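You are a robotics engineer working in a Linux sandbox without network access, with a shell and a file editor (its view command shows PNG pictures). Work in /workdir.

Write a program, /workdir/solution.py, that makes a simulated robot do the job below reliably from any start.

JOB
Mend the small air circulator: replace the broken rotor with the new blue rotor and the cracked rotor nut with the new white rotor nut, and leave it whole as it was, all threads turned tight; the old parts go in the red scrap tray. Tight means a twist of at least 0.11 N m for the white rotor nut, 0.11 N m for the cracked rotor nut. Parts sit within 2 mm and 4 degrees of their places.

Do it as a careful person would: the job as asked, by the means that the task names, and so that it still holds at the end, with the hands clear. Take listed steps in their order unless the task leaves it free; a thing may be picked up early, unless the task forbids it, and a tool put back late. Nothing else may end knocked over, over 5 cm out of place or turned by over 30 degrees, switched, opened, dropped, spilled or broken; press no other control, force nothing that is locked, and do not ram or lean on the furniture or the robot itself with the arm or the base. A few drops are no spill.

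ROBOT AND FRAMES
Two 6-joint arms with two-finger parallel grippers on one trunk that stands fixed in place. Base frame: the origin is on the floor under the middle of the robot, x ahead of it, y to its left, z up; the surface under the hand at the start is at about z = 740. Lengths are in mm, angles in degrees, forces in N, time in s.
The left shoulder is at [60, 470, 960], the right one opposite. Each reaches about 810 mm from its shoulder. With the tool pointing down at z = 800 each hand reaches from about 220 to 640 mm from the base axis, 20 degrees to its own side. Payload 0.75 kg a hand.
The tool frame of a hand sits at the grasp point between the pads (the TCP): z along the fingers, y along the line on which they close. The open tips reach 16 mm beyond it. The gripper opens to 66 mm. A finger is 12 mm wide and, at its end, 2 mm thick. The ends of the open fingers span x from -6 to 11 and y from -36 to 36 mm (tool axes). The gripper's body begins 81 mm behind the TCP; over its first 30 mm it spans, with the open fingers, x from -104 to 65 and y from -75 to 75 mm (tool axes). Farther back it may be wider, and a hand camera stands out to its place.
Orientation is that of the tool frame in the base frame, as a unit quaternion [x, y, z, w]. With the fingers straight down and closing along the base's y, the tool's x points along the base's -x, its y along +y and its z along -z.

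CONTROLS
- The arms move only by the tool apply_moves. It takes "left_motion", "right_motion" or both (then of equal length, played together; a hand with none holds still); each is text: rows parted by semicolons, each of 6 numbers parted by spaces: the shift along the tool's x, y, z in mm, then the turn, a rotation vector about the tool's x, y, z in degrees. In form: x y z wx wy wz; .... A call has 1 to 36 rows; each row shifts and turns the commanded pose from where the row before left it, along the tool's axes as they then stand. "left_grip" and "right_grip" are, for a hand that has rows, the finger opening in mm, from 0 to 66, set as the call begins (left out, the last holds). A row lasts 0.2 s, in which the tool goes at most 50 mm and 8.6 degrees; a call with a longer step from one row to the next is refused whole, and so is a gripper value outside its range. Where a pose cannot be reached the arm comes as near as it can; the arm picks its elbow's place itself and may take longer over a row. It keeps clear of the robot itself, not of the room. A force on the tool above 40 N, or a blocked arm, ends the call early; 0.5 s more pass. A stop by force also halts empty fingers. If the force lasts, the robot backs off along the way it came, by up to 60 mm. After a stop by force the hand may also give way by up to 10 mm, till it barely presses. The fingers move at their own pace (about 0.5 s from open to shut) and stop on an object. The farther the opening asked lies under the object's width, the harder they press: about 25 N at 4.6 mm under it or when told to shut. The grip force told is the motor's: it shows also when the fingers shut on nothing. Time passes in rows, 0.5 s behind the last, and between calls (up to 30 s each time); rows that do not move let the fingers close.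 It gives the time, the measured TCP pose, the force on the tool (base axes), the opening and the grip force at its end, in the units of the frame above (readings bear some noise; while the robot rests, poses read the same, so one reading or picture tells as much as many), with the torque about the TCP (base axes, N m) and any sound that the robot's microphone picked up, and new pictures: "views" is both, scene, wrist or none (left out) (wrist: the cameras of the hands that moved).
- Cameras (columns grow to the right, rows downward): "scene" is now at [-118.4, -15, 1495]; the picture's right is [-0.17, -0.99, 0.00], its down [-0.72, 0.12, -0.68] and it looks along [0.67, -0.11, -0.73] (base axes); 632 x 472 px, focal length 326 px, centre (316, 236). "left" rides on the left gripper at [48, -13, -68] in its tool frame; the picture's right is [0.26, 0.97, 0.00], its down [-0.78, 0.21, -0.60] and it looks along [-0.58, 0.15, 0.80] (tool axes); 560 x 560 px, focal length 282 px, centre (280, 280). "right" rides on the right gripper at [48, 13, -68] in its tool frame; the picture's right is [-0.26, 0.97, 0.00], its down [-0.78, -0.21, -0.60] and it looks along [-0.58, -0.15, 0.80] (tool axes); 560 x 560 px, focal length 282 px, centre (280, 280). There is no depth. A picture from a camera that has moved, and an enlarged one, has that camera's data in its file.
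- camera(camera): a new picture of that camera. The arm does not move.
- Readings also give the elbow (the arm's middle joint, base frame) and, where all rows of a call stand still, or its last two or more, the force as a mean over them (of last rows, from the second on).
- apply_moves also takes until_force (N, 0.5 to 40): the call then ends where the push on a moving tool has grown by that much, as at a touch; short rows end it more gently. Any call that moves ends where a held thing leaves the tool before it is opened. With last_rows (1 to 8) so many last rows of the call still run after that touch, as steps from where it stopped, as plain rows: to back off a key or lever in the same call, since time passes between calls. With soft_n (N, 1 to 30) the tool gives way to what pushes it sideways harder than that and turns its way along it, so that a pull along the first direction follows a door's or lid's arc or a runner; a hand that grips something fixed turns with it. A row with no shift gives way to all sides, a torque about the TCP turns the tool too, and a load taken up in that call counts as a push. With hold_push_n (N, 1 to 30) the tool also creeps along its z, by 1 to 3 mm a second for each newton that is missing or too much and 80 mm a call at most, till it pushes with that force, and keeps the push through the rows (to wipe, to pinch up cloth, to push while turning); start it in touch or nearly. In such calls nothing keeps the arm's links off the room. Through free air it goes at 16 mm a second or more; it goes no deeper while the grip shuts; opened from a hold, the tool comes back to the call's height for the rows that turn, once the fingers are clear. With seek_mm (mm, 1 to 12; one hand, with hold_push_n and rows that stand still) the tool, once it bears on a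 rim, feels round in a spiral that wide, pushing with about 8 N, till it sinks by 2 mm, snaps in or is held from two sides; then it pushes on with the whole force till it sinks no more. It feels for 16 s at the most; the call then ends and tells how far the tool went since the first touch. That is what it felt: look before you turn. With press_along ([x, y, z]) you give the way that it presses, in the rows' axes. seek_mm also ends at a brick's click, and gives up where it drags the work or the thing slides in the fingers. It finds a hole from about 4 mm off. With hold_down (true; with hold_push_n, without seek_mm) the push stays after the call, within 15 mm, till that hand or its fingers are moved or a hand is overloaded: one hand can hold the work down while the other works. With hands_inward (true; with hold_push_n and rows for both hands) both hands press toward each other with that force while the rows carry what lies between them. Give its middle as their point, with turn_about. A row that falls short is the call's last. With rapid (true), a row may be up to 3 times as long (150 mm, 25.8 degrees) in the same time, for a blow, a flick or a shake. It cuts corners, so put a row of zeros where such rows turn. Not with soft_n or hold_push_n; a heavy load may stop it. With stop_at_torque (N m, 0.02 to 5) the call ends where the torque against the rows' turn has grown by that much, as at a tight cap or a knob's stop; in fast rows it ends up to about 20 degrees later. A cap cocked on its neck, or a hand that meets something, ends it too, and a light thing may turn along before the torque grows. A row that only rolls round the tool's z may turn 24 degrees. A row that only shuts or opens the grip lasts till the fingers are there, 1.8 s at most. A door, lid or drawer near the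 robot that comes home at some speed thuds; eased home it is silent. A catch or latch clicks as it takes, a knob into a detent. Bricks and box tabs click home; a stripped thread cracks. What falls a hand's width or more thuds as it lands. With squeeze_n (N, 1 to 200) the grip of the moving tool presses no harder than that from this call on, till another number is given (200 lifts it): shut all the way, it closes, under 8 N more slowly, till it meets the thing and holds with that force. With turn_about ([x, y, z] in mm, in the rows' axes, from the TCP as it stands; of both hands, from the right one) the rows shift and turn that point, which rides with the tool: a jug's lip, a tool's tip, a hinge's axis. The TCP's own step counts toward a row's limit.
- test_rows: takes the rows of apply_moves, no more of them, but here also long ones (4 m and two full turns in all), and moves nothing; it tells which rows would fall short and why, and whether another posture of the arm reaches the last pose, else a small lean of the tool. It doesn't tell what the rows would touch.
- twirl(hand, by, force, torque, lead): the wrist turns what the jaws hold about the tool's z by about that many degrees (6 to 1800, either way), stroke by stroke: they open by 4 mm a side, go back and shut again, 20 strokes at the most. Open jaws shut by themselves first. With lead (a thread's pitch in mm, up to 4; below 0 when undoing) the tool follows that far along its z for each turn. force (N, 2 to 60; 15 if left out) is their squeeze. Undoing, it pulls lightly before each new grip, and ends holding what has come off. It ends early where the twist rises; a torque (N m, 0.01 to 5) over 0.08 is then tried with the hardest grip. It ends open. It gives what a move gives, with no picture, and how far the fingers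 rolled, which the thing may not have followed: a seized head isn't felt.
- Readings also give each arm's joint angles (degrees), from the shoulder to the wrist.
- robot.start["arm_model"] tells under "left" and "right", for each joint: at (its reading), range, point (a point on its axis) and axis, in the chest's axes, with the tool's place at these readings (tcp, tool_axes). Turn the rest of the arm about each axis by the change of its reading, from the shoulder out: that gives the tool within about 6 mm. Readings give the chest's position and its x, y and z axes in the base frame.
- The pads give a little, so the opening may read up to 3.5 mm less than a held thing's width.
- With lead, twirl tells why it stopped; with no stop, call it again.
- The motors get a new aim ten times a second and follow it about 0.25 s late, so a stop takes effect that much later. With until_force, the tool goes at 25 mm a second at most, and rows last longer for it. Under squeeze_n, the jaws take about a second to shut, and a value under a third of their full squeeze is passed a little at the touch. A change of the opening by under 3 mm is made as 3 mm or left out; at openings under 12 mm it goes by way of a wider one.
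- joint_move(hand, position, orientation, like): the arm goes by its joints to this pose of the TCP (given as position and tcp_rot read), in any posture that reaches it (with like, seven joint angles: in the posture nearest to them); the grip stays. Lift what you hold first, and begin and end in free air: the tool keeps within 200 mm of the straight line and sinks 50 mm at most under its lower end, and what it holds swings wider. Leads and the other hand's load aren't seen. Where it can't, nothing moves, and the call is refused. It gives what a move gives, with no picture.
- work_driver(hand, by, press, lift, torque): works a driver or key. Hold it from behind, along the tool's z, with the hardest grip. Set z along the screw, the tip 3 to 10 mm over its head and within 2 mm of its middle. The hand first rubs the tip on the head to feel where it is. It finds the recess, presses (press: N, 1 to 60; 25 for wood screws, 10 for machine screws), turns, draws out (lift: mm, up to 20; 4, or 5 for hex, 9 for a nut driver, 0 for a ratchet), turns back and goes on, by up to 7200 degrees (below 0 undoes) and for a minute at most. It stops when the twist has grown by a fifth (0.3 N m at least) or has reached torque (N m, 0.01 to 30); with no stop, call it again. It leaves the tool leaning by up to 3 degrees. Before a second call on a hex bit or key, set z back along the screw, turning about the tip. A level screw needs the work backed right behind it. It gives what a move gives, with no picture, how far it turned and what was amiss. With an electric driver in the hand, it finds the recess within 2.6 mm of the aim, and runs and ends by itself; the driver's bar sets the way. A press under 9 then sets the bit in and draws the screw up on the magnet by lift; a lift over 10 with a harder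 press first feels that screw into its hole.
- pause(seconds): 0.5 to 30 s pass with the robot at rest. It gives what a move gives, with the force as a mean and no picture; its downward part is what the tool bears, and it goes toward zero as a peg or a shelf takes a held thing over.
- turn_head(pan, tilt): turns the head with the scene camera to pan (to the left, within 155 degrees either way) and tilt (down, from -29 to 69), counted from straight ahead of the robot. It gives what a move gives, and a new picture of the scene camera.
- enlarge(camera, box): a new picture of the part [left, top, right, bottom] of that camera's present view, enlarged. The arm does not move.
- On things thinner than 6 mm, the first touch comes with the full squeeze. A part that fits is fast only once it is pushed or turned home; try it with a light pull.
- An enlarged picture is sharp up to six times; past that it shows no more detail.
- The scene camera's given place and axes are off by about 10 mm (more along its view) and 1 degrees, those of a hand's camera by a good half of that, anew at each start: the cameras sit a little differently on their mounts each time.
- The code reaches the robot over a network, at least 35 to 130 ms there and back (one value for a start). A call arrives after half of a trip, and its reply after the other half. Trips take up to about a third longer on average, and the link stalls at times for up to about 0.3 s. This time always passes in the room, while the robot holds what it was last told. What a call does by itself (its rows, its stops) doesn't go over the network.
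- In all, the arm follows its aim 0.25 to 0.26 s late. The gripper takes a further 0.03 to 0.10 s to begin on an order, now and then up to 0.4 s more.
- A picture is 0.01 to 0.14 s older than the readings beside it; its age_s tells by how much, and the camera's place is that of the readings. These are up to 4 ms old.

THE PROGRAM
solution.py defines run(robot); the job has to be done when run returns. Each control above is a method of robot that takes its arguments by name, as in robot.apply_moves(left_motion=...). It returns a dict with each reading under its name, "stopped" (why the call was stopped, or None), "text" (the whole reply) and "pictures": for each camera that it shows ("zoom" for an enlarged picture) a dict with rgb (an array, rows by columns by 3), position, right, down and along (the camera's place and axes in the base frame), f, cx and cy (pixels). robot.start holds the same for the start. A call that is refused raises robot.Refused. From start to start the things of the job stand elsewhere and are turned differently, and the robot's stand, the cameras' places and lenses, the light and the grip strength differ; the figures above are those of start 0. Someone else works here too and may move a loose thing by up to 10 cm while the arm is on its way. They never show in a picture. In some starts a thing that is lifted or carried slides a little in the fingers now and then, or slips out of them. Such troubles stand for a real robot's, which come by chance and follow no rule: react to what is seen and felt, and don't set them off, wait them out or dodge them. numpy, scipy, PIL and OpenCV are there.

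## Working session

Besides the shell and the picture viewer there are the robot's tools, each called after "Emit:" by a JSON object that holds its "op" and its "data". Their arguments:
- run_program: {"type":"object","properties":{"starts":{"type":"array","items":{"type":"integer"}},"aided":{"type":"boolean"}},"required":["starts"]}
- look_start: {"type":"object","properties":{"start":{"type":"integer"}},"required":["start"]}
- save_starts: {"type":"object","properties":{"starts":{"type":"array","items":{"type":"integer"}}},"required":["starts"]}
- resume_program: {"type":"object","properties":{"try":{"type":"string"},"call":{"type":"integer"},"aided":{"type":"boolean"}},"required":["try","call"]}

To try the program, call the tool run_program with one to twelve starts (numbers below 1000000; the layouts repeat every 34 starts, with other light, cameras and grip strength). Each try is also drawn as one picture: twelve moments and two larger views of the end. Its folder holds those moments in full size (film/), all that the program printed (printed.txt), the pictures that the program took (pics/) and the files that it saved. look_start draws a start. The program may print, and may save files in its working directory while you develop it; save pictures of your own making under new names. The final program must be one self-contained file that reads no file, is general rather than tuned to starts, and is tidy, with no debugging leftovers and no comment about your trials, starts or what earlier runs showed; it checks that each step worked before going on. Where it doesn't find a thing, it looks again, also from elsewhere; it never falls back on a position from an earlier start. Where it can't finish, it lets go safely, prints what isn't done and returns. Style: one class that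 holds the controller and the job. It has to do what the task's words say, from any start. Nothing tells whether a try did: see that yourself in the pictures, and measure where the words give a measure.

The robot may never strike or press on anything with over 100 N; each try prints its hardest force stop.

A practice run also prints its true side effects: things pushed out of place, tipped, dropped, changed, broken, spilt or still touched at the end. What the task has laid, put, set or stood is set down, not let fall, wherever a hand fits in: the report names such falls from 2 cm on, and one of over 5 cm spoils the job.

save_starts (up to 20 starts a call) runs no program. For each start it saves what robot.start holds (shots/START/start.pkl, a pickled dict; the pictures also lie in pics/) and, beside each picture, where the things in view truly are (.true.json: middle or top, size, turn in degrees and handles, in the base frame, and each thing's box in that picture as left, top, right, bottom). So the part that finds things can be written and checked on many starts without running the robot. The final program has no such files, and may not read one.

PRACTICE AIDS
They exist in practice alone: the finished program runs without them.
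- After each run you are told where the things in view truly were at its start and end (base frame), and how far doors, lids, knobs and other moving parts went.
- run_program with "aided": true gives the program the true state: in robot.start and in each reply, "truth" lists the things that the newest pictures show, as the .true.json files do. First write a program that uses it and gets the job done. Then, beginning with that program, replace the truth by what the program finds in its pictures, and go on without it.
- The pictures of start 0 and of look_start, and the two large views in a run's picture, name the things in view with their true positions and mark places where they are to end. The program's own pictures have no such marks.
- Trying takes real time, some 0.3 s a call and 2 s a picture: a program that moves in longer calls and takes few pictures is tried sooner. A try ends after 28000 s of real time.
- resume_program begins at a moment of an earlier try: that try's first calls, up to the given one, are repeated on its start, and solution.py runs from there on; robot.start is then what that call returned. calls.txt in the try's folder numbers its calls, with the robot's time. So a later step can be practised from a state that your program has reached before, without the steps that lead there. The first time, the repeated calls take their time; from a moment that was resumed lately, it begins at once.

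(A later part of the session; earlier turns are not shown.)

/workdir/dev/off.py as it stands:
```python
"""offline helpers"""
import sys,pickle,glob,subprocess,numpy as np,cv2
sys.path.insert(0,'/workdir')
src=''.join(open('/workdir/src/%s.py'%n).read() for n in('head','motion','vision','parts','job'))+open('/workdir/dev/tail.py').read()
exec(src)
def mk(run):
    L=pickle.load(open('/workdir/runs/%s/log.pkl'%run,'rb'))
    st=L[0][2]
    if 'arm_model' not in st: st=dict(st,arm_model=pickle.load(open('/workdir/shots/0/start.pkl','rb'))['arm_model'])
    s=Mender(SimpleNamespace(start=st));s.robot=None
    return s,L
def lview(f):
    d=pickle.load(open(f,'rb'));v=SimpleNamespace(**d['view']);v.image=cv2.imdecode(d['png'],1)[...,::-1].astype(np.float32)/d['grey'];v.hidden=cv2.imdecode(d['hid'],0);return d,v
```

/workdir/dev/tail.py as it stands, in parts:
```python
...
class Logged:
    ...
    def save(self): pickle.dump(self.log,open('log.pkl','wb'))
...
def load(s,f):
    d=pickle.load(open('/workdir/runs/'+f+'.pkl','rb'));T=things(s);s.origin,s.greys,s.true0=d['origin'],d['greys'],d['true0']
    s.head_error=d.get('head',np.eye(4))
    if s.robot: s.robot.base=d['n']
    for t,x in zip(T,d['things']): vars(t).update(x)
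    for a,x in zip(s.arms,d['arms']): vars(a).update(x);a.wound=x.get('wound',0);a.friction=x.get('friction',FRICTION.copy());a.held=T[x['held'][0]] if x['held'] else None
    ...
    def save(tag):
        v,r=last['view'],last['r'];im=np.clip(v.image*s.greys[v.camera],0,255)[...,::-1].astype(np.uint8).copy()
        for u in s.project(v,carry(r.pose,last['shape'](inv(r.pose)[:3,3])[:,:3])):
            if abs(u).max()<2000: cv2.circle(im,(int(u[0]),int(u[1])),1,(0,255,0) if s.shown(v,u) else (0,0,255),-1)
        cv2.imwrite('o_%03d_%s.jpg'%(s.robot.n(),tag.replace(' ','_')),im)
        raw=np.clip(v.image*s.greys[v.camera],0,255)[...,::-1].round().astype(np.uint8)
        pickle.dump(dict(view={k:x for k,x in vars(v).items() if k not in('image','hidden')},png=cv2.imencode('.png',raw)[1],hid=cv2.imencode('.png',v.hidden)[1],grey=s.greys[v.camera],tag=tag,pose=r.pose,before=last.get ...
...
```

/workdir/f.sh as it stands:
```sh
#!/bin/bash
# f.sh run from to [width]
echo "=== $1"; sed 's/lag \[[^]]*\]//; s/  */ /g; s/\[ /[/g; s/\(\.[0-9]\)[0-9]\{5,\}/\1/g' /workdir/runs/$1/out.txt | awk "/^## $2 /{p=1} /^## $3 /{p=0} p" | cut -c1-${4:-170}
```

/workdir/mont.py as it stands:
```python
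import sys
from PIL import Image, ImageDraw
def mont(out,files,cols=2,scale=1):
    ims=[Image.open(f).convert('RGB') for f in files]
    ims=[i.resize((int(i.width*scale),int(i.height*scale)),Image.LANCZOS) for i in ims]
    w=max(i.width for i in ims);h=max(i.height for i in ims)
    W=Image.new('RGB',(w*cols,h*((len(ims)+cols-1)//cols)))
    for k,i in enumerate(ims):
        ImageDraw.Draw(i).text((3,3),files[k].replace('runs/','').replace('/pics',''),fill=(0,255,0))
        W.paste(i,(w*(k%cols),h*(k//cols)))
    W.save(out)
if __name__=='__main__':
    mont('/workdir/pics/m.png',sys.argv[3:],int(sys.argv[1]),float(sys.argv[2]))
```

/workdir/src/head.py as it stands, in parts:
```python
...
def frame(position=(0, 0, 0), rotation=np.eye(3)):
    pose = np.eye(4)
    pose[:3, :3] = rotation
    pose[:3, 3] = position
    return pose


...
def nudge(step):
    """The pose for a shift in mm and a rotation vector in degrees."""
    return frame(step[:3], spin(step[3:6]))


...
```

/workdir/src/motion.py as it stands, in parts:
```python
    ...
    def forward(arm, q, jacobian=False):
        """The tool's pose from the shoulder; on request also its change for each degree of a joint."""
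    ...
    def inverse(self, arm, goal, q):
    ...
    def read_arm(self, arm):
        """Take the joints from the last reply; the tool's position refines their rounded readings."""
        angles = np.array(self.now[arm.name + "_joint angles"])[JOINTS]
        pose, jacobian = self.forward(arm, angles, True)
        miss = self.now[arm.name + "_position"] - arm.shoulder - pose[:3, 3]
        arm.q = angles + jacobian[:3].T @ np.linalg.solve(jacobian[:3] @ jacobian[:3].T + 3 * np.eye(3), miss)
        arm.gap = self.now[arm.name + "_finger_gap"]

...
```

```bash
cd /workdir && python3 mont.py 3 1 runs/049_start9/pics/{504_right,532_right,568_right,617_zoom,618_right,063_zoom}.png
```

```text
(no output)
```

View /workdir/pics/m.png

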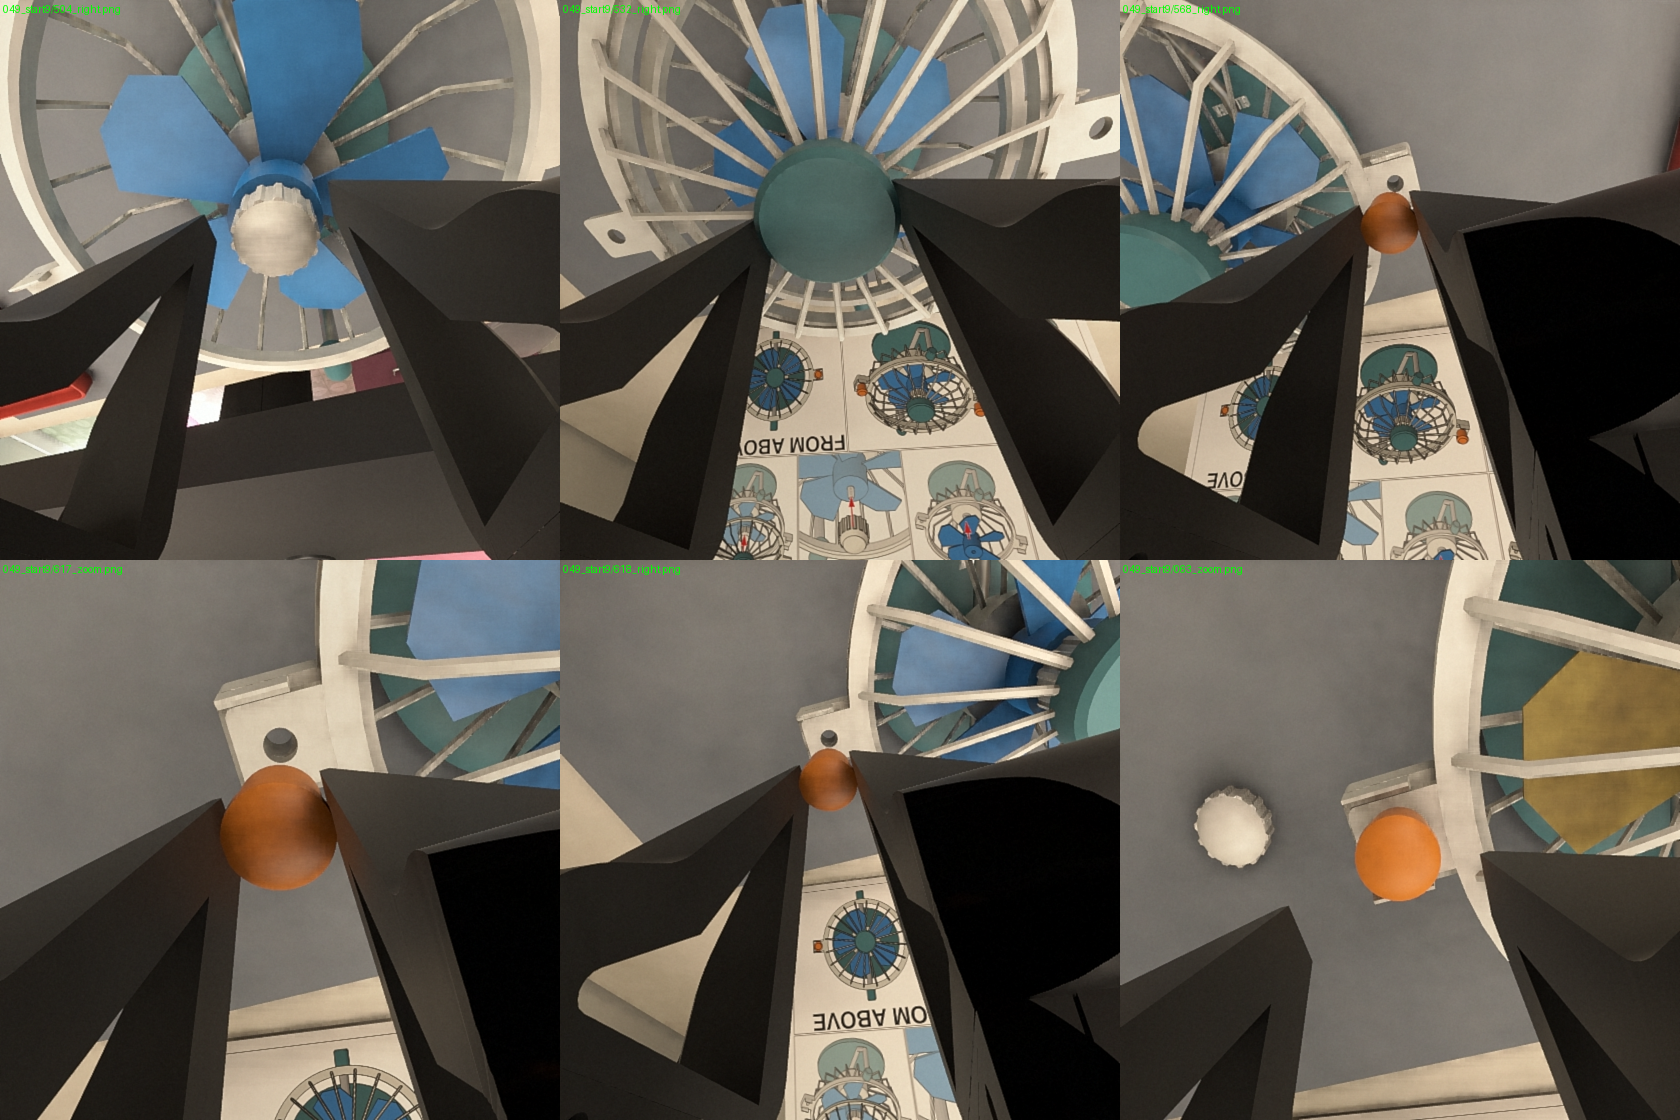

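```bash
cd /workdir && ./f.sh 049_start8 6 7 | head -40; ./f.sh 049_start20 7 8 | head -24; ./f.sh 049_start4 7 8 | head -14;  ./f.sh 049_start30 6 7 | head -20
```

```text
=== 049_start8
## 6 putting the broken rotor in the tray
 280 approach right broken rotor hd 39 lean 0
 283 loc fan h95 s0.86 o0 [0.6 0.8 0.1] y-0.0 t0.1 T [1, 1, 0] y0 t0
 284 loc broken rotor h115 s0.83 o1 [0.5 1.2 71.6] y-21.2 t0.2 T [-7, -2, 72] y0 t0
 shut 290 pt [0.4 0.9 93.7] F [-1.2 -1.2 0. ] Mz 0.03 gap 30.8
 295 hold broken rotor h104 s0.94 o0 d [-0.1 0.1 -1. ] [0.3 -0. -0.1] [-156.3 75.1 32.8] y-1.5 t0.2 T [-162, 69, 33] y20 t0
 300 approach left broken rotor hd -64 lean 0
 303 loc broken rotor h114 s0.85 o7 [-157.2 71.5 -1.9] y-1.4 t0.2 T [-161, 67, 0] y20 t0
 shut 307 pt [-157.8 70.9 20.8] F [-4.3 6.6 1. ] Mz 0.04 gap 44.4
 SETBACK 307 []
While putting the broken rotor in the tray: the fingers didn't close on the broken rotor.
 310 approach left broken rotor hd -109 lean 0
 314 loc broken rotor h118 s0.82 o7 [-158.4 68.2 -2. ] y-4.9 t0.1 T [-161, 66, 0] y16 t0
 SETBACK 314 []
While putting the broken rotor in the tray: the left arm can't reach a place it needs.
 317 approach left broken rotor hd -65 lean 5
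 321 loc broken rotor h116 s0.85 o4 [-157.1 70.4 -1.3] y-5.0 t0.2 T [-161, 66, 0] y16 t0
 shut 328 pt [-157.1 72.2 21.4] F [-0.5 1.2 0.8] Mz 0.00 gap 44.4
 SETBACK 328 []
While putting the broken rotor in the tray: the fingers didn't close on the broken rotor.
 331 approach left broken rotor hd 26 lean 0
 335 loc broken rotor h123 s0.88 o9 [-159.5 74.5 -2. ] y-7.4 t0.5 T [-161, 67, 0] y14 t0
 shut 338 pt [-158. 74.2 23.4] F [-2. 3.8 0.3] Mz 0.04 gap 30.4
 342 loc scrap tray h70 s0.88 o0 [-21.5 350.7 0.2] y-0.2 t0.1 T [-20, 354, 0] y0 t0
 345 hold broken rotor h95 s0.90 o31 d [0.3 -0.2 -1.2] [1. 2.6 -0.7] [8.2 354.1 34.3] y-63.0 t0.5 T [9, 351, 37] y-41 t0
== dump s07 call 348 t 556.7
=== 049_start20
## 7 fitting the blue rotor
 312 approach left blue rotor hd -55 lean 0
 316 loc blue rotor h142 s1.00 o1 [29.9 185.1 -0.1] y-21.1 t0.0 T [29, 183, 0] y0 t0
 SETBACK 321 []
While fitting the blue rotor: the fingers met something on the way to the blue rotor.
 324 approach left blue rotor hd -55 lean 0
 327 loc blue rotor h144 s1.00 o0 [30.2 184.9 -0.3] y-21.2 t0.1 T [29, 183, 0] y0 t0
 shut 334 pt [33.4 181.9 27.7] F [-7.5 6.3 0.7] Mz -0.01 gap 29.4
 339 hold blue rotor h106 s1.00 o2 d [0.6 -0. -0.1] [-0.1 -0.2 -2. ] [-151.8 85.2 35. ] y-27.9 t1.1 T [-152, 83, 34] y-6 t1
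 344 approach right blue rotor hd 62 lean 0
 347 NOLOC blue rotor h14 s0.10 o1 [-138.2 71.2 0.7] y-58.0 t0.1 T [-102, 124, 0] y-7 t0
 SETBACK 347 [('blue rotor', 'missing', '[-153.1 87.5 0. ] y-27.6 t0.0', '[-102, 124, 0] y-7 t0')]
While fitting the blue rotor: the blue rotor isn't where it was seen.
 search blue rotor [-102. 128. 0.] y-27.6 t0.0 T [-102, 124, 0] y-7 t0
 362 approach right blue rotor hd 59 lean 5
 365 loc blue rotor h140 s1.00 o0 [-101.2 127.7 -0.4] y-28.1 t0.0 T [-102, 124, 0] y-7 t0
 shut 372 pt [-100.6 128.1 24. ] F [0.9 -0.1 -0.9] Mz 0.01 gap 30.7
 377 hold blue rotor h113 s0.98 o0 d [0.1 0.1 0. ] [0.2 -0.1 -0.7] [-1.3 4.3 123.1] y-43.3 t0.2 T [-3, 1, 123] y-22 t0
 378 loc fan h63 s0.80 o0 [-1. 4.7 -0. ] y-0.2 t0.0 T [-1, 5, 0] y0 t0
 settle [-0.6 1.8 4. ] 6 [-0.9 -0.2 -1.6] [0.2 0.3 -0.2] fr [42 55 55 10 33 25]
 386 creep [-1.1 4.6 109. ] 0 err [-0.2 -0.9 2.2] Fz 0.4
 387 creep [-1. 4.7 103.5] 0 err [0.2 0.6 2.2] Fz 1.7
 388 creep [-1. 4.7 103.5] 1.9 err [0.1 0.3 0.1] Fz 0.0
=== 049_start4
## 7 fitting the blue rotor
 310 approach right blue rotor hd 38 lean 20
 313 loc blue rotor h134 s1.00 o1 [50.7 177.1 0.2] y-21.5 t0.1 T [50, 174, 0] y0 t0
 SETBACK 318 []
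While fitting the blue rotor: the fingers met something on the way to the blue rotor.
 321 approach right blue rotor hd 39 lean 20
 323 loc blue rotor h137 s1.00 o1 [46.8 175.8 -0.3] y-23.0 t0.0 T [46, 172, 0] y-2 t0
 shut 330 pt [48.5 177.1 26.5] F [7.6 6. 1.9] Mz 0.01 gap 30.9
 335 hold blue rotor h99 s0.96 o0 d [0.1 -0. 0. ] [-0.1 -0. 0. ] [1.2 1.8 128.4] y-34.8 t0.3 T [0, -2, 128] y-13 t0
 336 loc fan h37 s0.80 o1 [-0.4 1.2 0.7] y0.7 t0.2 T [-1, 1, 0] y1 t0
 settle [-1.3 -0.5 1.6] 6 [-0.5 0.9 0.2] [0.3 -0.6 0.2] fr [32 55 55 10 8 25]
 344 creep [-0.6 0.8 109.7] 0 err [-1.1 0.7 -1.8] Fz 1.6
 345 creep [-0.5 0.9 104.2] 0 err [-0.4 -0.5 -0.9] Fz 0.5
=== 049_start30
## 6 putting the broken rotor in the tray
 393 approach right broken rotor hd 29 lean 10
 396 loc fan h100 s0.85 o0 [-0.2 6.9 -0.2] y-2.7 t0.1 T [0, 7, 0] y-3 t0
 397 loc broken rotor h113 s0.77 o1 [1. 7.4 72.4] y-26.3 t0.0 T [-7, 5, 72] y-5 t0
 shut 400 pt [1. 7.2 96.5] F [-3. -2. 0.3] Mz -0.04 gap 30.7
 405 hold broken rotor h105 s0.94 o0 d [0.1 0.1 0.1] [0.8 0.1 0.4] [-154.2 176.6 25.4] y-3.9 t0.4 T [-161, 171, 26] y18 t0
 410 approach left broken rotor hd -54 lean 5
 413 loc broken rotor h124 s0.89 o2 [-155.2 178.1 -0.9] y-4.8 t0.1 T [-162, 174, 0] y17 t0
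 shut 418 pt [-153.4 175.6 25.6] F [-2. 3.3 1.1] Mz -0.02 gap 30.7
 SETBACK 420 []
While putting the broken rotor in the tray: the left arm can't reach a place it needs.
 SETBACK 421 []
While putting the broken rotor in the tray: the left arm can't reach a place it needs.
 SETBACK 421 []
While putting the broken rotor in the tray: the left arm can't reach a place it needs.
 SETBACK 421 []
While putting the broken rotor in the tray: the left arm can't reach a place it needs.
GAVE UP
real time 646 cpu 19
```

```bash
cd /workdir && cat dev/jl.py; python3 dev/jl.py 049_start20 314 334 2>&1 | cut -c1-200;  python3 dev/jl.py 049_start4 311 330 2>&1 | cut -c1-200
```

```text
"""jl.py run first last: joint command minus joint, right arm"""
exec(open('/workdir/dev/off.py').read())
np.set_printoptions(precision=2,suppress=True,linewidth=200)
run,a,b=sys.argv[1],int(sys.argv[2]),int(sys.argv[3])
s,L=mk(run);arm=s.right;cmd=None
base=int(open('/workdir/runs/%s/calls.txt'%run).read().split('\n')[-2].split()[0])-len(L)+1
for i,(n,k,r,_) in enumerate(L):
    if 'right_position' not in r: continue
    q0=arm.q;s.now=r;s.read_arm(arm)
    if n=='joint_move' and k['hand']=='right': cmd=frame(np.array(k['position'])-arm.shoulder,Rotation.from_quat(k['orientation']).as_matrix())
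    if 'right_motion' in k and cmd is not None:
        for row in k['right_motion'].split(';'): cmd=cmd@nudge(np.array(row.split(),float))
        if r['stopped']: cmd=s.forward(arm,arm.q)
        if a<=i+base<=b:
            c=s.inverse(arm,cmd,arm.q);print(i+base,k['right_motion'].count(';')+1,'dq',arm.q-q0,'lag',c-arm.q,r['right_wrist_force'],r['right_ft_torque'])
print(arm.q)
[49.36 52.18 36.51  1.89 75.22  0.4 ]
311 23 dq [ 42.48  67.4  -81.23   0.5  -10.41   3.8 ] lag [ 0.52 -0.4  -1.04 -0.16 -0.39 -0.2 ] [-8.2, -7.1, 0.0] [0.05, 0.01, -0.04]
312 8 dq [-0.22  7.8   0.45 -0.2  -5.15 -0.3 ] lag [ 0.01  0.21 -1.94 -0.16  0.74  0.45] [1.0, 0.2, 1.0] [-0.06, 0.01, 0.02]
314 5 dq [ 0.23  3.98  0.15  0.01 -3.15  0.1 ] lag [ 0.59 -0.17 -2.06 -0.18  0.27  0.55] [-7.8, -6.5, 1.9] [-0.07, 0.04, 0.07]
315 1 dq [-0.23 -0.03  0.47 -0.01 -0.31 -0.1 ] lag [ 0.05 -1.46 -1.82 -0.17  0.77  0.12] [8.5, 8.0, 0.1] [0.04, 0.03, 0.02]
316 1 dq [ 0.05 -0.22  0.4   0.01  0.01 -0.  ] lag [ 0.75 -1.54 -1.75 -0.19  0.69  0.12] [10.0, 7.2, -1.5] [0.06, 0.07, -0.03]
317 1 dq [ 0.2  -0.37  0.92 -0.1  -1.3  -0.  ] lag [ 0.62 -1.43 -2.27 -0.09  0.75  0.12] [7.6, 5.2, -2.8] [0.02, 0.06, 0.0]
318 1 dq [-0.01 -0.32  0.56  0.2   0.02 -0.  ] lag [-0.06 -1.53 -1.91 -0.29  0.77  0.12] [9.5, 7.7, -2.6] [-0.09, 0.01, 0.04]
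319 1 dq [ 0.02 -0.4   0.88  0.01 -0.48 -0.  ] lag [ 0.27 -0.49 -2.22 -0.29  0.89  0.12] [-0.4, -0.4, 0.6] [0.02, -0.01, 0.02]
320 1 dq [ 0.   -0.03  0.01 -0.1   0.08  0.  ] lag [ 0.27 -0.47 -2.23 -0.19  0.82  0.12] [5.3, 4.2, 0.7] [-0.01, 0.1, 0.01]
321 5 dq [-0.01 -2.66 -1.34  0.2   4.88  0.  ] lag [ 0.18 -2.02 -1.92 -0.32  0.46  0.21] [0.9, 0.4, -2.5] [0.04, -0.06, -0.03]
322 3 dq [-0.21  0.94 -3.47 -0.    2.11  0.  ] lag [ 0.04 -0.01 -2.19 -0.37  0.43  0.6 ] [-9.1, -6.2, 0.3] [0.08, -0.07, 0.0]
324 5 dq [ 0.18  1.17  5.13  0.19 -6.36 -0.  ] lag [ 0.72  0.29 -2.   -0.61  0.5   0.76] [1.3, 1.0, 1.8] [-0.06, 0.03, 0.04]
325 1 dq [-0.04  0.07 -0.51  0.02 -0.4   0.1 ] lag [-0.08 -0.5  -1.48 -0.03 -0.08 -0.08] [-7.4, -6.1, 1.5] [-0.01, -0.03, -0.01]
326 1 dq [-0.09  0.53 -0.44  0.08  0.74 -0.1 ] lag [ 0.38 -0.29 -1.56 -0.11  0.31  0.02] [-7.4, -4.7, 0.9] [-0.03, -0.01, -0.07]
327 1 dq [ 0.15  0.   -0.66  0.01  0.34 -0.  ] lag [ 0.55 -1.33 -1.34 -0.12 -0.03  0.02] [-4.6, -2.8, -1.6] [0.09, -0.03, -0.02]
328 1 dq [-0.07 -0.01 -0.23  0.01  0.27 -0.  ] lag [-0.11 -0.   -1.77 -0.13  0.46  0.02] [-1.0, -0.8, 1.6] [-0.03, 0.05, -0.05]
329 1 dq [-0.04 -0.01  0.08 -0.01 -0.42 -0.1 ] lag [ 0.28 -0.6  -1.85 -0.12  0.63  0.12] [5.6, 4.2, 0.2] [-0.02, 0.08, -0.02]
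330 1 dq [ 0.   -0.1   0.47  0.   -0.43 -0.  ] lag [ 0.28 -0.5  -2.32 -0.12  1.05  0.12] [7.6, 6.0, 1.9] [-0.13, 0.05, 0.01]
[ -4.67 -15.78 119.98   1.63  77.07  -5.8 ]
```

```bash
cd /workdir && cat > dev/lagstat.py <<'E'
exec(open('/workdir/dev/off.py').read())
np.set_printoptions(precision=2,suppress=True,linewidth=200)
rows=[]
for d in sorted(glob.glob('/workdir/runs/%s_*'%sys.argv[1])):
  run=d.split('/')[-1]
  s,L=mk(run)
  for arm in s.arms:
    cmd=None;a=arm.name
    for i,(n,k,r,_) in enumerate(L):
        if a+'_position' not in r: continue
        q0=arm.q;s.now=r;s.read_arm(arm)
        if n=='joint_move' and k['hand']==a: cmd=frame(np.array(k['position'])-arm.shoulder,Rotation.from_quat(k['orientation']).as_matrix())
        if a+'_motion' in k and cmd is not None:
            c0=s.inverse(arm,cmd,q0)
            R=k[a+'_motion'].split(';')
            for row in R: cmd=cmd@nudge(np.array(row.split(),float))
            if r['stopped']: cmd=None;continue
            c=s.inverse(arm,cmd,arm.q)
            if c is not None and c0 is not None: rows.append(np.r_[arm.side,int(run.split('start')[1]),i,len(R),arm.q,arm.q-q0,c-arm.q,c-c0,norm(s.forward(arm,arm.q)[:2,3]),r[a+'_wrist_force']])
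np.save('/workdir/dev/lags.npy',np.array(rows))
E
python3 dev/lagstat.py 049; python3 - <<'E'
import numpy as np
np.set_printoptions(precision=2,suppress=True,linewidth=200)
R=np.load('/workdir/dev/lags.npy');q=R[:,4:10];dq=R[:,10:16];lag=R[:,16:22];reach=R[:,28]
for side in (-1,1):
  print('side',side)
  for lo,hi in ((10,20),(20,24),(24,28),(28,32),(32,36),(36,42),(42,50),(50,60),(60,80),(80,100),(100,140)):
    o='%d-%d'%(lo,hi)
    for j in (1,2,4):
      for sg in (1,-1):
        m=(R[:,0]==side)&(q[:,2]>lo)&(q[:,2]<=hi)&(sg*dq[:,j]>(1 if j!=4 else .5))&(R[:,3]>2)&(R[:,3]<9)
        o+=' | %5.2f %.2f n%-3d'%(np.median(lag[m,j]),np.std(lag[m,j]),m.sum()) if m.any() else ' |'+' '*16
    print(o)
E
```

```text
side -1
10-20 |                 |                 |                 |                 |                 |                
20-24 |                 |                 |                 |                 |                 |                
24-28 |                 |                 |                 |                 |                 |                
28-32 |                 | -2.37 0.00 n1   |                 |  0.37 0.00 n1   | -1.08 0.00 n1   |                
32-36 | -0.56 0.49 n12  | -2.25 0.40 n4   |                 | -0.98 0.93 n19  | -0.08 0.50 n18  |  0.04 0.37 n2  
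36-42 | -0.27 0.43 n16  | -2.35 0.40 n20  | -0.45 0.75 n31  | -1.66 1.22 n26  |  0.39 0.68 n28  |  0.07 0.47 n35 
42-50 | -0.29 1.54 n20  | -1.91 0.33 n7   | -0.80 0.79 n30  | -1.59 3.00 n24  |  0.26 2.23 n28  |  0.38 0.48 n32 
50-60 | -0.55 1.44 n17  | -1.97 1.12 n19  | -0.38 1.93 n48  | -1.24 1.70 n59  |  0.26 1.33 n66  |  0.01 1.45 n53 
60-80 | -0.28 0.26 n68  | -1.90 0.28 n49  | -0.52 0.47 n71  | -1.36 0.47 n62  |  0.38 0.37 n78  |  0.05 0.33 n89 
80-100 | -0.35 0.35 n29  | -1.63 0.39 n32  | -0.36 0.49 n27  | -1.53 0.53 n26  |  0.38 0.32 n35  | -0.01 0.35 n37 
100-140 | -0.23 0.22 n67  | -1.45 0.26 n54  | -0.13 0.38 n44  | -1.00 0.48 n25  |  0.20 0.45 n55  |  0.05 0.44 n62 
side 1
10-20 |                 |                 |                 |                 |                 |                
20-24 |                 |                 |                 |                 |                 |                
24-28 |                 |                 |                 |                 |                 |                
28-32 |                 | -2.97 0.00 n1   |                 |                 | -0.75 0.00 n1   |                
32-36 | -0.96 0.47 n6   | -2.50 0.23 n4   |  0.07 0.24 n2   | -0.44 0.75 n8   | -0.20 0.21 n5   | -0.30 0.46 n6  
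36-42 | -0.50 0.26 n5   | -2.58 0.13 n4   |  0.08 0.65 n10  | -0.48 0.36 n3   | -0.25 0.36 n4   | -0.41 0.41 n10 
42-50 | -0.62 0.48 n15  | -2.45 0.19 n4   |  0.27 1.01 n14  | -0.89 0.38 n7   | -0.13 0.41 n8   | -0.38 0.63 n16 
50-60 | -0.75 0.22 n11  | -2.18 0.62 n2   |  0.07 0.38 n7   | -0.48 0.85 n4   |  0.05 0.33 n6   | -0.42 0.44 n11 
60-80 | -0.58 0.14 n30  | -2.08 0.28 n20  | -0.00 0.29 n22  | -1.09 0.53 n8   |  0.16 0.25 n23  | -0.23 0.30 n30 
80-100 | -0.54 0.16 n12  | -2.00 0.18 n6   |  0.15 0.21 n7   | -1.01 0.21 n6   |  0.04 0.23 n6   | -0.45 0.21 n12 
100-140 | -0.34 0.11 n15  | -1.60 0.16 n13  |  0.17 0.16 n10  | -1.08 0.25 n8   |  0.03 0.17 n13  | -0.40 0.29 n14 
```

```bash
cd /workdir && python3 - <<'E'
import numpy as np
np.set_printoptions(precision=2,suppress=True,linewidth=200)
R=np.load('/workdir/dev/lags.npy');q=R[:,4:10];dq=R[:,10:16];lag=R[:,16:22];reach=R[:,28]
for st,side in ((4,-1),(9,-1),(20,-1),(20,1)):
  print(st,side)
  m=(R[:,1]==st)&(R[:,0]==side)&(abs(dq[:,2])>1.5)&(R[:,3]>2)
  o=''
  for r in R[m][:60]: o+='%d:q%d%s%.1f  '%(r[2],r[6],'^' if r[12]>0 else 'v',r[18])
  print(o)
m=(R[:,1]==20)&(R[:,0]==1)&(R[:,2]>311)&(R[:,2]<336)
for r in R[m]: print(int(r[2]),int(r[3]),'q',r[[5,6,8]],'dq',r[[10,11,12,14]],'lag',r[[16,17,18,20]],'dc',r[[22,23,24,26]],r[29:])
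E
```

```text
4 -1
4:q121^0.0  7:q96v-1.1  9:q71v-1.0  14:q64v-1.5  19:q103^0.0  21:q119^0.1  22:q128^-0.3  24:q120v-1.4  25:q114v-1.2  26:q123^-0.1  28:q114v-1.2  30:q123^-0.1  32:q114v-0.9  33:q120^-0.3  46:q74v-1.2  47:q76^-0.6  50:q79^-0.2  69:q75v-1.2  70:q70v-0.6  71:q111^0.1  72:q122^-0.3  81:q111v-1.1  82:q35v-1.6  83:q39^-0.7  86:q44^-0.3  99:q36v-0.4  101:q111^0.1  102:q121^0.0  105:q123^0.2  113:q114v-1.1  114:q61v-1.4  117:q65^-0.3  120:q63v-1.4  121:q59v-1.1  122:q74^-0.8  123:q84^-0.1  128:q77v-0.6  129:q64v-1.5  134:q68^-0.6  143:q65v-1.5  149:q68^-0.5  246:q49v-1.6  247:q59^-1.4  252:q50v-2.1  253:q119^-0.9  273:q64v-1.8  277:q69^-0.6  282:q63v-1.2  283:q61v-1.6  284:q63^-1.5  285:q72^-0.7  290:q65v-1.7  291:q119^-1.1  311:q38v-1.0  322:q37v-2.2  324:q42^-2.0  332:q36v-2.0  333:q87^-0.4  337:q90^-1.0  346:q92^-0.6  
9 -1
4:q121^-0.1  7:q114v-1.2  9:q91v-1.1  12:q91^-0.5  14:q85v-1.2  19:q118^-0.2  21:q139^0.1  22:q150^0.4  24:q139v-1.2  25:q136v-1.0  26:q146^-0.2  28:q136v-1.1  30:q146^0.2  32:q135v-1.1  33:q121v-1.1  46:q98v-1.1  47:q100^0.0  50:q103^-0.0  59:q101v-0.9  60:q96v-1.0  61:q134^-0.2  62:q146^-0.2  74:q135v-1.1  75:q63v-1.9  76:q65^-0.7  79:q68^0.0  92:q66v-1.1  93:q60v-2.0  94:q130^-0.2  95:q142^0.1  109:q131v-1.4  110:q84v-1.2  113:q88^-0.5  118:q86v-1.3  119:q84v-1.6  120:q108^-1.1  121:q117^-0.2  126:q111v-1.0  127:q87v-1.5  132:q90^-0.3  138:q87v-1.5  144:q89^-0.2  232:q67v-1.5  233:q75^-0.1  235:q76^-0.2  238:q69v-1.7  239:q121^-1.7  258:q87v-1.7  262:q91^-0.7  266:q87v-1.9  267:q85v-1.9  268:q67v-1.8  269:q76^-0.4  274:q70v-2.2  275:q121^-1.7  295:q40v-2.9  296:q45^-2.2  306:q38v-1.8  307:q95^-1.0  316:q101^-0.8  
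20 -1
4:q121^-0.3  7:q85v-1.3  9:q56v-1.2  14:q45v-1.8  19:q93^-0.3  21:q124^0.0  22:q134^-0.0  24:q124v-0.9  25:q120v-1.0  26:q129^0.2  28:q120v-1.0  30:q129^0.2  32:q120v-1.3  46:q70v-1.3  47:q72^-0.5  50:q75^-0.4  61:q72v-1.6  62:q67v-1.7  63:q117^0.1  64:q128^-0.2  77:q118v-1.3  78:q39v-1.8  79:q36v-2.0  82:q42^-0.7  107:q35v-1.3  108:q123^-0.5  109:q133^-0.3  138:q123v-1.5  139:q42v-2.1  142:q46^-1.4  149:q39v-2.5  150:q34v-2.3  151:q100^-1.7  152:q109^-0.3  154:q111^-0.5  157:q103v-1.3  158:q44v-2.1  163:q49^-0.6  171:q45v-2.5  174:q45^-1.1  177:q48^0.0  264:q55v-1.2  265:q54v-1.7  266:q51v-1.8  267:q61^-0.8  272:q51v-1.7  273:q120^-1.3  345:q59v-2.4  346:q65^-0.4  350:q62v-2.1  351:q58v-2.0  352:q120^-0.9  354:q94v-1.6  356:q120^-0.4  357:q49v-2.4  359:q120^-0.2  363:q38v-1.9  364:q45^-1.5  374:q38v-2.4  375:q51^-1.1  
20 1
2:q121^-0.2  34:q85v-1.2  36:q83v-1.4  38:q65v-1.0  40:q74^-0.1  42:q120^-1.0  274:q61v-0.5  275:q69^0.5  277:q70^-0.3  284:q62v-1.2  285:q109^0.2  288:q115^0.2  293:q109v-1.1  294:q36v-0.9  295:q38^0.5  298:q41^0.5  303:q34v-0.5  304:q37^0.4  305:q113^-0.2  308:q118^-0.0  313:q112v-1.3  314:q35v-1.1  315:q48^-1.1  317:q49^-1.3  324:q43v-0.5  325:q45^0.1  326:q47^-0.5  328:q49^-1.1  335:q44v-0.5  336:q37v-0.4  337:q57^-0.9  338:q66^0.3  340:q68^-0.4  343:q60v-1.9  344:q119^-0.8  360:q77v-1.2  362:q120^0.3  579:q77v-1.1  581:q120^0.3  
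312 4 q [ 22.66 117.17  10.74] dq [-0.02 -2.82 -0.39  3.85] lag [-0.25 -1.6  -0.85 -0.44] dc [ 0.02 -4.13 -0.49  3.98] [-1.3  0.2 -3.2]
313 8 q [ 10.49 112.92  27.51] dq [ -0.1  -12.17  -4.25  16.78] lag [-0.26 -1.47 -1.25  0.13] dc [ -0.11 -12.04  -4.66  17.34] [-0.2 -0.9 -3.8]
314 20 q [52.17 35.97 91.32] dq [ 13.66  41.68 -76.95  63.81] lag [ 0.44 -0.55 -1.12  0.12] dc [ 14.36  42.6  -76.82  63.8 ] [-8.7  7.5 -0.9]
315 7 q [54.61 48.01 76.5 ] dq [  0.18   2.44  12.04 -14.82] lag [ 0.32 -0.01 -1.08  0.22] dc [  0.06   2.98  12.08 -14.72] [ 0.9 -0.8  3.1]
317 5 q [57.58 49.71 71.92] dq [-0.04  2.96  1.7  -4.58] lag [-0.41 -0.14 -1.29  0.32] dc [-0.76  2.83  1.5  -4.48] [-5.3  3.7  1.5]
318 1 q [57.7  49.62 71.92] dq [-0.13  0.13 -0.09 -0.  ] lag [-0.27 -1.72 -1.2   0.3 ] dc [ 0.01 -1.45 -0.   -0.02] [ 6.3 -4.7 -1.4]
319 1 q [57.7  49.33 72.53] dq [-0.   -0.   -0.29  0.61] lag [-0.32 -1.82 -1.22 -0.12] dc [-0.06 -0.11 -0.32  0.19] [-2.3  1.7 -1.8]
320 1 q [57.69 48.63 71.94] dq [-0.1  -0.01 -0.7  -0.59] lag [-0.29 -1.8  -0.82 -0.1 ] dc [-0.07  0.01 -0.29 -0.57] [ 2.  -2.7 -1.2]
321 1 q [57.99 47.67 73.37] dq [ 0.03  0.3  -0.97  1.43] lag [ 0.48 -0.73 -0.56 -0.27] dc [ 0.8   1.36 -0.7   1.26] [-7.6  7.1  0.3]
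322 1 q [58.   46.91 73.5 ] dq [ 0.07  0.02 -0.76  0.13] lag [ 0.01 -1.19 -0.76 -0.4 ] dc [-0.39 -0.44 -0.97  0.  ] [-4.4  3.9  0.3]
323 1 q [58.01 46.79 73.59] dq [-0.    0.01 -0.11  0.08] lag [ 0.01 -1.2  -0.65 -0.48] dc [ 0.  0. -0.  0.] [-4.2  5.2 -0.3]
324 5 q [56.01 43.02 78.92] dq [-0.03 -2.   -3.77  5.33] lag [-0.22 -2.58 -0.53 -0.4 ] dc [-0.26 -3.38 -3.65  5.41] [-0.3 -0.1 -2. ]
325 3 q [54.77 45.58 78.59] dq [-0.04 -1.25  2.56 -0.32] lag [-0.3  -2.32  0.09 -0.26] dc [-0.11 -0.99  3.17 -0.19] [ 7.  -6.1 -1.6]
326 3 q [54.81 47.4  77.09] dq [ 0.    0.04  1.82 -1.5 ] lag [-0.18 -0.87 -0.45 -0.32] dc [ 0.11  1.49  1.28 -1.56] [-5.9  4.4 -0.3]
328 5 q [56.92 49.31 72.1 ] dq [ 0.04  2.12  1.91 -5.  ] lag [ 0.05 -0.02 -1.11  0.54] dc [ 0.28  2.96  1.26 -4.14] [ 1.  -1.   2.3]
329 1 q [57.94 48.3  72.78] dq [ 0.19  1.02 -1.01  0.68] lag [ 0.31 -0.88 -0.4  -0.59] dc [ 0.45  0.16 -0.3  -0.45] [-5.   4.6  1.2]
330 1 q [57.88 47.79 73.4 ] dq [-0.02 -0.06 -0.51  0.62] lag [-0.45 -1.09 -0.89 -0.41] dc [-0.78 -0.26 -1.01  0.8 ] [-5.9  4.8  0. ]
331 1 q [58.07 47.62 73.39] dq [-0.3   0.18 -0.17 -0.01] lag [-0.25 -0.4  -1.24  0.05] dc [-0.1   0.87 -0.51  0.45] [-6.6  5.1  1.1]
332 1 q [58.15 47.61 73.48] dq [ 0.05  0.08 -0.01  0.09] lag [ 0.39 -0.34 -1.22  0.38] dc [0.69 0.15 0.   0.43] [-5.7  5.4  1.9]
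333 1 q [58.22 47.22 73.51] dq [ 0.03  0.07 -0.39  0.03] lag [ 0.02 -1.09 -0.83 -0.15] dc [-0.35 -0.68 -0.   -0.5 ] [-2.8  2.5 -0.1]
334 1 q [58.21 46.89 73.89] dq [-0.01 -0.01 -0.33  0.38] lag [ 0.03 -1.07 -0.5  -0.53] dc [ 0.  0. -0.  0.] [-7.5  6.3  0.7]
335 3 q [58.03 44.9  76.08] dq [-0.02 -0.18 -1.99  2.2 ] lag [-0.05 -2.59 -0.54 -0.18] dc [-0.1  -1.7  -2.02  2.55] [ 1.7 -1.3 -2.8]
```

```bash
cd /workdir && sed -i "s/r\[a+'_wrist_force'\]\])/r[a+'_wrist_force'],tau(s,arm,r)])/; s/^rows=\[\]/rows=[]\ndef tau(s,arm,r):\n    J=s.forward(arm,arm.q,True)[1];return np.degrees(J[:3]).T@r[arm.name+'_wrist_force']+J[3:].T@r[arm.name+'_ft_torque']*1000/" dev/lagstat.py && python3 dev/lagstat.py 049; python3 - <<'E'
import numpy as np
np.set_printoptions(precision=2,suppress=True,linewidth=200)
R=np.load('/workdir/dev/lags.npy');q=R[:,4:10];dq=R[:,10:16];lag=R[:,16:22];reach=R[:,28];tau=R[:,32:38]
K=np.array([750, 4600, 3950, 180, 650, 180])
m=(R[:,1]==20)&(R[:,0]==1)&(R[:,2]>311)&(R[:,2]<336)
for r in R[m]: print(int(r[2]),int(r[3]),'dq',r[[10,11,12,14]],'lag',r[[16,17,18,20]],'tau/K',(-r[32:38]/K)[[0,1,2,4]],'diff',(r[16:22]+r[32:38]/K)[[0,1,2,4]])
for st in (4,9,1):
  m=(R[:,1]==st)&(R[:,0]==-1)
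  for j in range(6):
    A=np.c_[tau[m,j],np.ones(m.sum()),reach[m]-450];c=np.linalg.lstsq(A,lag[m,j],rcond=None)[0];print(st,j,'K',int(-1/c[0]),'c',c[1].round(2),c[2].round(4),'res',np.std(lag[m,j]-A@c).round(2),'tau sd',tau[m,j].std().round(),end=' | ' if j%2==0 else '\n')
E
```

```text
312 4 dq [-0.02 -2.82 -0.39  3.85] lag [-0.25 -1.6  -0.85 -0.44] tau/K [-0.14 -0.34 -0.34 -0.68] diff [-0.11 -1.26 -0.51  0.24]
313 8 dq [ -0.1  -12.17  -4.25  16.78] lag [-0.26 -1.47 -1.25  0.13] tau/K [-0.54 -0.36 -0.3  -0.39] diff [ 0.28 -1.11 -0.96  0.52]
314 20 dq [ 13.66  41.68 -76.95  63.81] lag [ 0.44 -0.55 -1.12  0.12] tau/K [ 0.14 -0.23 -0.6  -3.43] diff [ 0.29 -0.32 -0.52  3.55]
315 7 dq [  0.18   2.44  12.04 -14.82] lag [ 0.32 -0.01 -1.08  0.22] tau/K [0.07 0.41 0.3  0.3 ] diff [ 0.24 -0.42 -1.38 -0.08]
317 5 dq [-0.04  2.96  1.7  -4.58] lag [-0.41 -0.14 -1.29  0.32] tau/K [-0.5  -0.05 -0.35 -1.89] diff [ 0.09 -0.09 -0.94  2.21]
318 1 dq [-0.13  0.13 -0.09 -0.  ] lag [-0.27 -1.72 -1.2   0.3 ] tau/K [0.37 0.12 0.46 2.32] diff [-0.64 -1.83 -1.66 -2.01]
319 1 dq [-0.   -0.   -0.29  0.61] lag [-0.32 -1.82 -1.22 -0.12] tau/K [-0.13 -0.33 -0.33 -0.84] diff [-0.19 -1.49 -0.89  0.72]
320 1 dq [-0.1  -0.01 -0.7  -0.59] lag [-0.29 -1.8  -0.82 -0.1 ] tau/K [-0.61 -0.04  0.13  0.89] diff [ 0.32 -1.76 -0.95 -0.99]
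321 1 dq [ 0.03  0.3  -0.97  1.43] lag [ 0.48 -0.73 -0.56 -0.27] tau/K [ 0.4  -0.34 -0.7  -3.1 ] diff [ 0.08 -0.4   0.15  2.83]
322 1 dq [ 0.07  0.02 -0.76  0.13] lag [ 0.01 -1.19 -0.76 -0.4 ] tau/K [ 0.12 -0.17 -0.38 -1.74] diff [-0.11 -1.02 -0.38  1.34]
323 1 dq [-0.    0.01 -0.11  0.08] lag [ 0.01 -1.2  -0.65 -0.48] tau/K [ 1.01 -0.27 -0.47 -1.97] diff [-0.99 -0.92 -0.17  1.49]
324 5 dq [-0.03 -2.   -3.77  5.33] lag [-0.22 -2.58 -0.53 -0.4 ] tau/K [-0.25 -0.25 -0.15 -0.01] diff [ 0.03 -2.33 -0.37 -0.38]
325 3 dq [-0.04 -1.25  2.56 -0.32] lag [-0.3  -2.32  0.09 -0.26] tau/K [-0.12  0.07  0.49  2.93] diff [-0.18 -2.4  -0.4  -3.19]
326 3 dq [ 0.    0.04  1.82 -1.5 ] lag [-0.18 -0.87 -0.45 -0.32] tau/K [-0.27 -0.25 -0.5  -2.18] diff [ 0.09 -0.62  0.04  1.86]
328 5 dq [ 0.04  2.12  1.91 -5.  ] lag [ 0.05 -0.02 -1.11  0.54] tau/K [-0.2   0.33  0.26  0.4 ] diff [ 0.25 -0.36 -1.37  0.14]
329 1 dq [ 0.19  1.02 -1.01  0.68] lag [ 0.31 -0.88 -0.4  -0.59] tau/K [ 0.19 -0.11 -0.41 -2.12] diff [ 0.12 -0.77  0.01  1.52]
330 1 dq [-0.02 -0.06 -0.51  0.62] lag [-0.45 -1.09 -0.89 -0.41] tau/K [-0.15 -0.27 -0.52 -2.24] diff [-0.3  -0.82 -0.37  1.83]
331 1 dq [-0.3   0.18 -0.17 -0.01] lag [-0.25 -0.4  -1.24  0.05] tau/K [-0.23 -0.16 -0.5  -2.47] diff [-0.01 -0.24 -0.74  2.52]
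332 1 dq [ 0.05  0.08 -0.01  0.09] lag [ 0.39 -0.34 -1.22  0.38] tau/K [ 0.39 -0.05 -0.41 -2.32] diff [ 0.   -0.29 -0.82  2.7 ]
333 1 dq [ 0.03  0.07 -0.39  0.03] lag [ 0.02 -1.09 -0.83 -0.15] tau/K [ 0.12 -0.17 -0.29 -1.24] diff [-0.1  -0.92 -0.54  1.1 ]
334 1 dq [-0.01 -0.01 -0.33  0.38] lag [ 0.03 -1.07 -0.5  -0.53] tau/K [-0.04 -0.26 -0.62 -2.91] diff [ 0.06 -0.81  0.12  2.38]
335 3 dq [-0.02 -0.18 -1.99  2.2 ] lag [-0.05 -2.59 -0.54 -0.18] tau/K [ 0.12 -0.27 -0.05  0.73] diff [-0.17 -2.33 -0.49 -0.91]
4 0 K 3575 c 0.3 -0.0001 res 0.26 tau sd 294.0 | 4 1 K 3638 c -0.84 -0.0005 res 0.53 tau sd 1803.0
4 2 K 8581 c -0.74 -0.0038 res 0.43 tau sd 1405.0 | 4 3 K 4433 c -0.0 -0.0003 res 0.16 tau sd 125.0
4 4 K 7375 c -0.05 0.0019 res 0.28 tau sd 804.0 | 4 5 K 303 c 0.21 -0.0001 res 0.27 tau sd 68.0
9 0 K 2445 c -0.17 -0.0008 res 0.25 tau sd 309.0 | 9 1 K 3180 c -0.65 -0.0012 res 0.51 tau sd 1413.0
9 2 K 4058 c -1.31 -0.0025 res 0.42 tau sd 1162.0 | 9 3 K 2922 c -0.03 -0.0002 res 0.15 tau sd 139.0
9 4 K 14614 c 0.39 0.0008 res 0.25 tau sd 609.0 | 9 5 K 382 c -0.1 -0.0006 res 0.27 tau sd 55.0
1 0 K 4817 c 0.07 0.0003 res 0.22 tau sd 327.0 | 1 1 K 3523 c -0.8 -0.0015 res 0.55 tau sd 1530.0
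1 2 K 5663 c -0.89 -0.0023 res 0.47 tau sd 1264.0 | 1 3 K 2721 c 0.05 0.0003 res 0.16 tau sd 147.0
1 4 K 19866 c 0.31 0.0008 res 0.38 tau sd 743.0 | 1 5 K 283 c 0.05 -0.0003 res 0.29 tau sd 67.0
```

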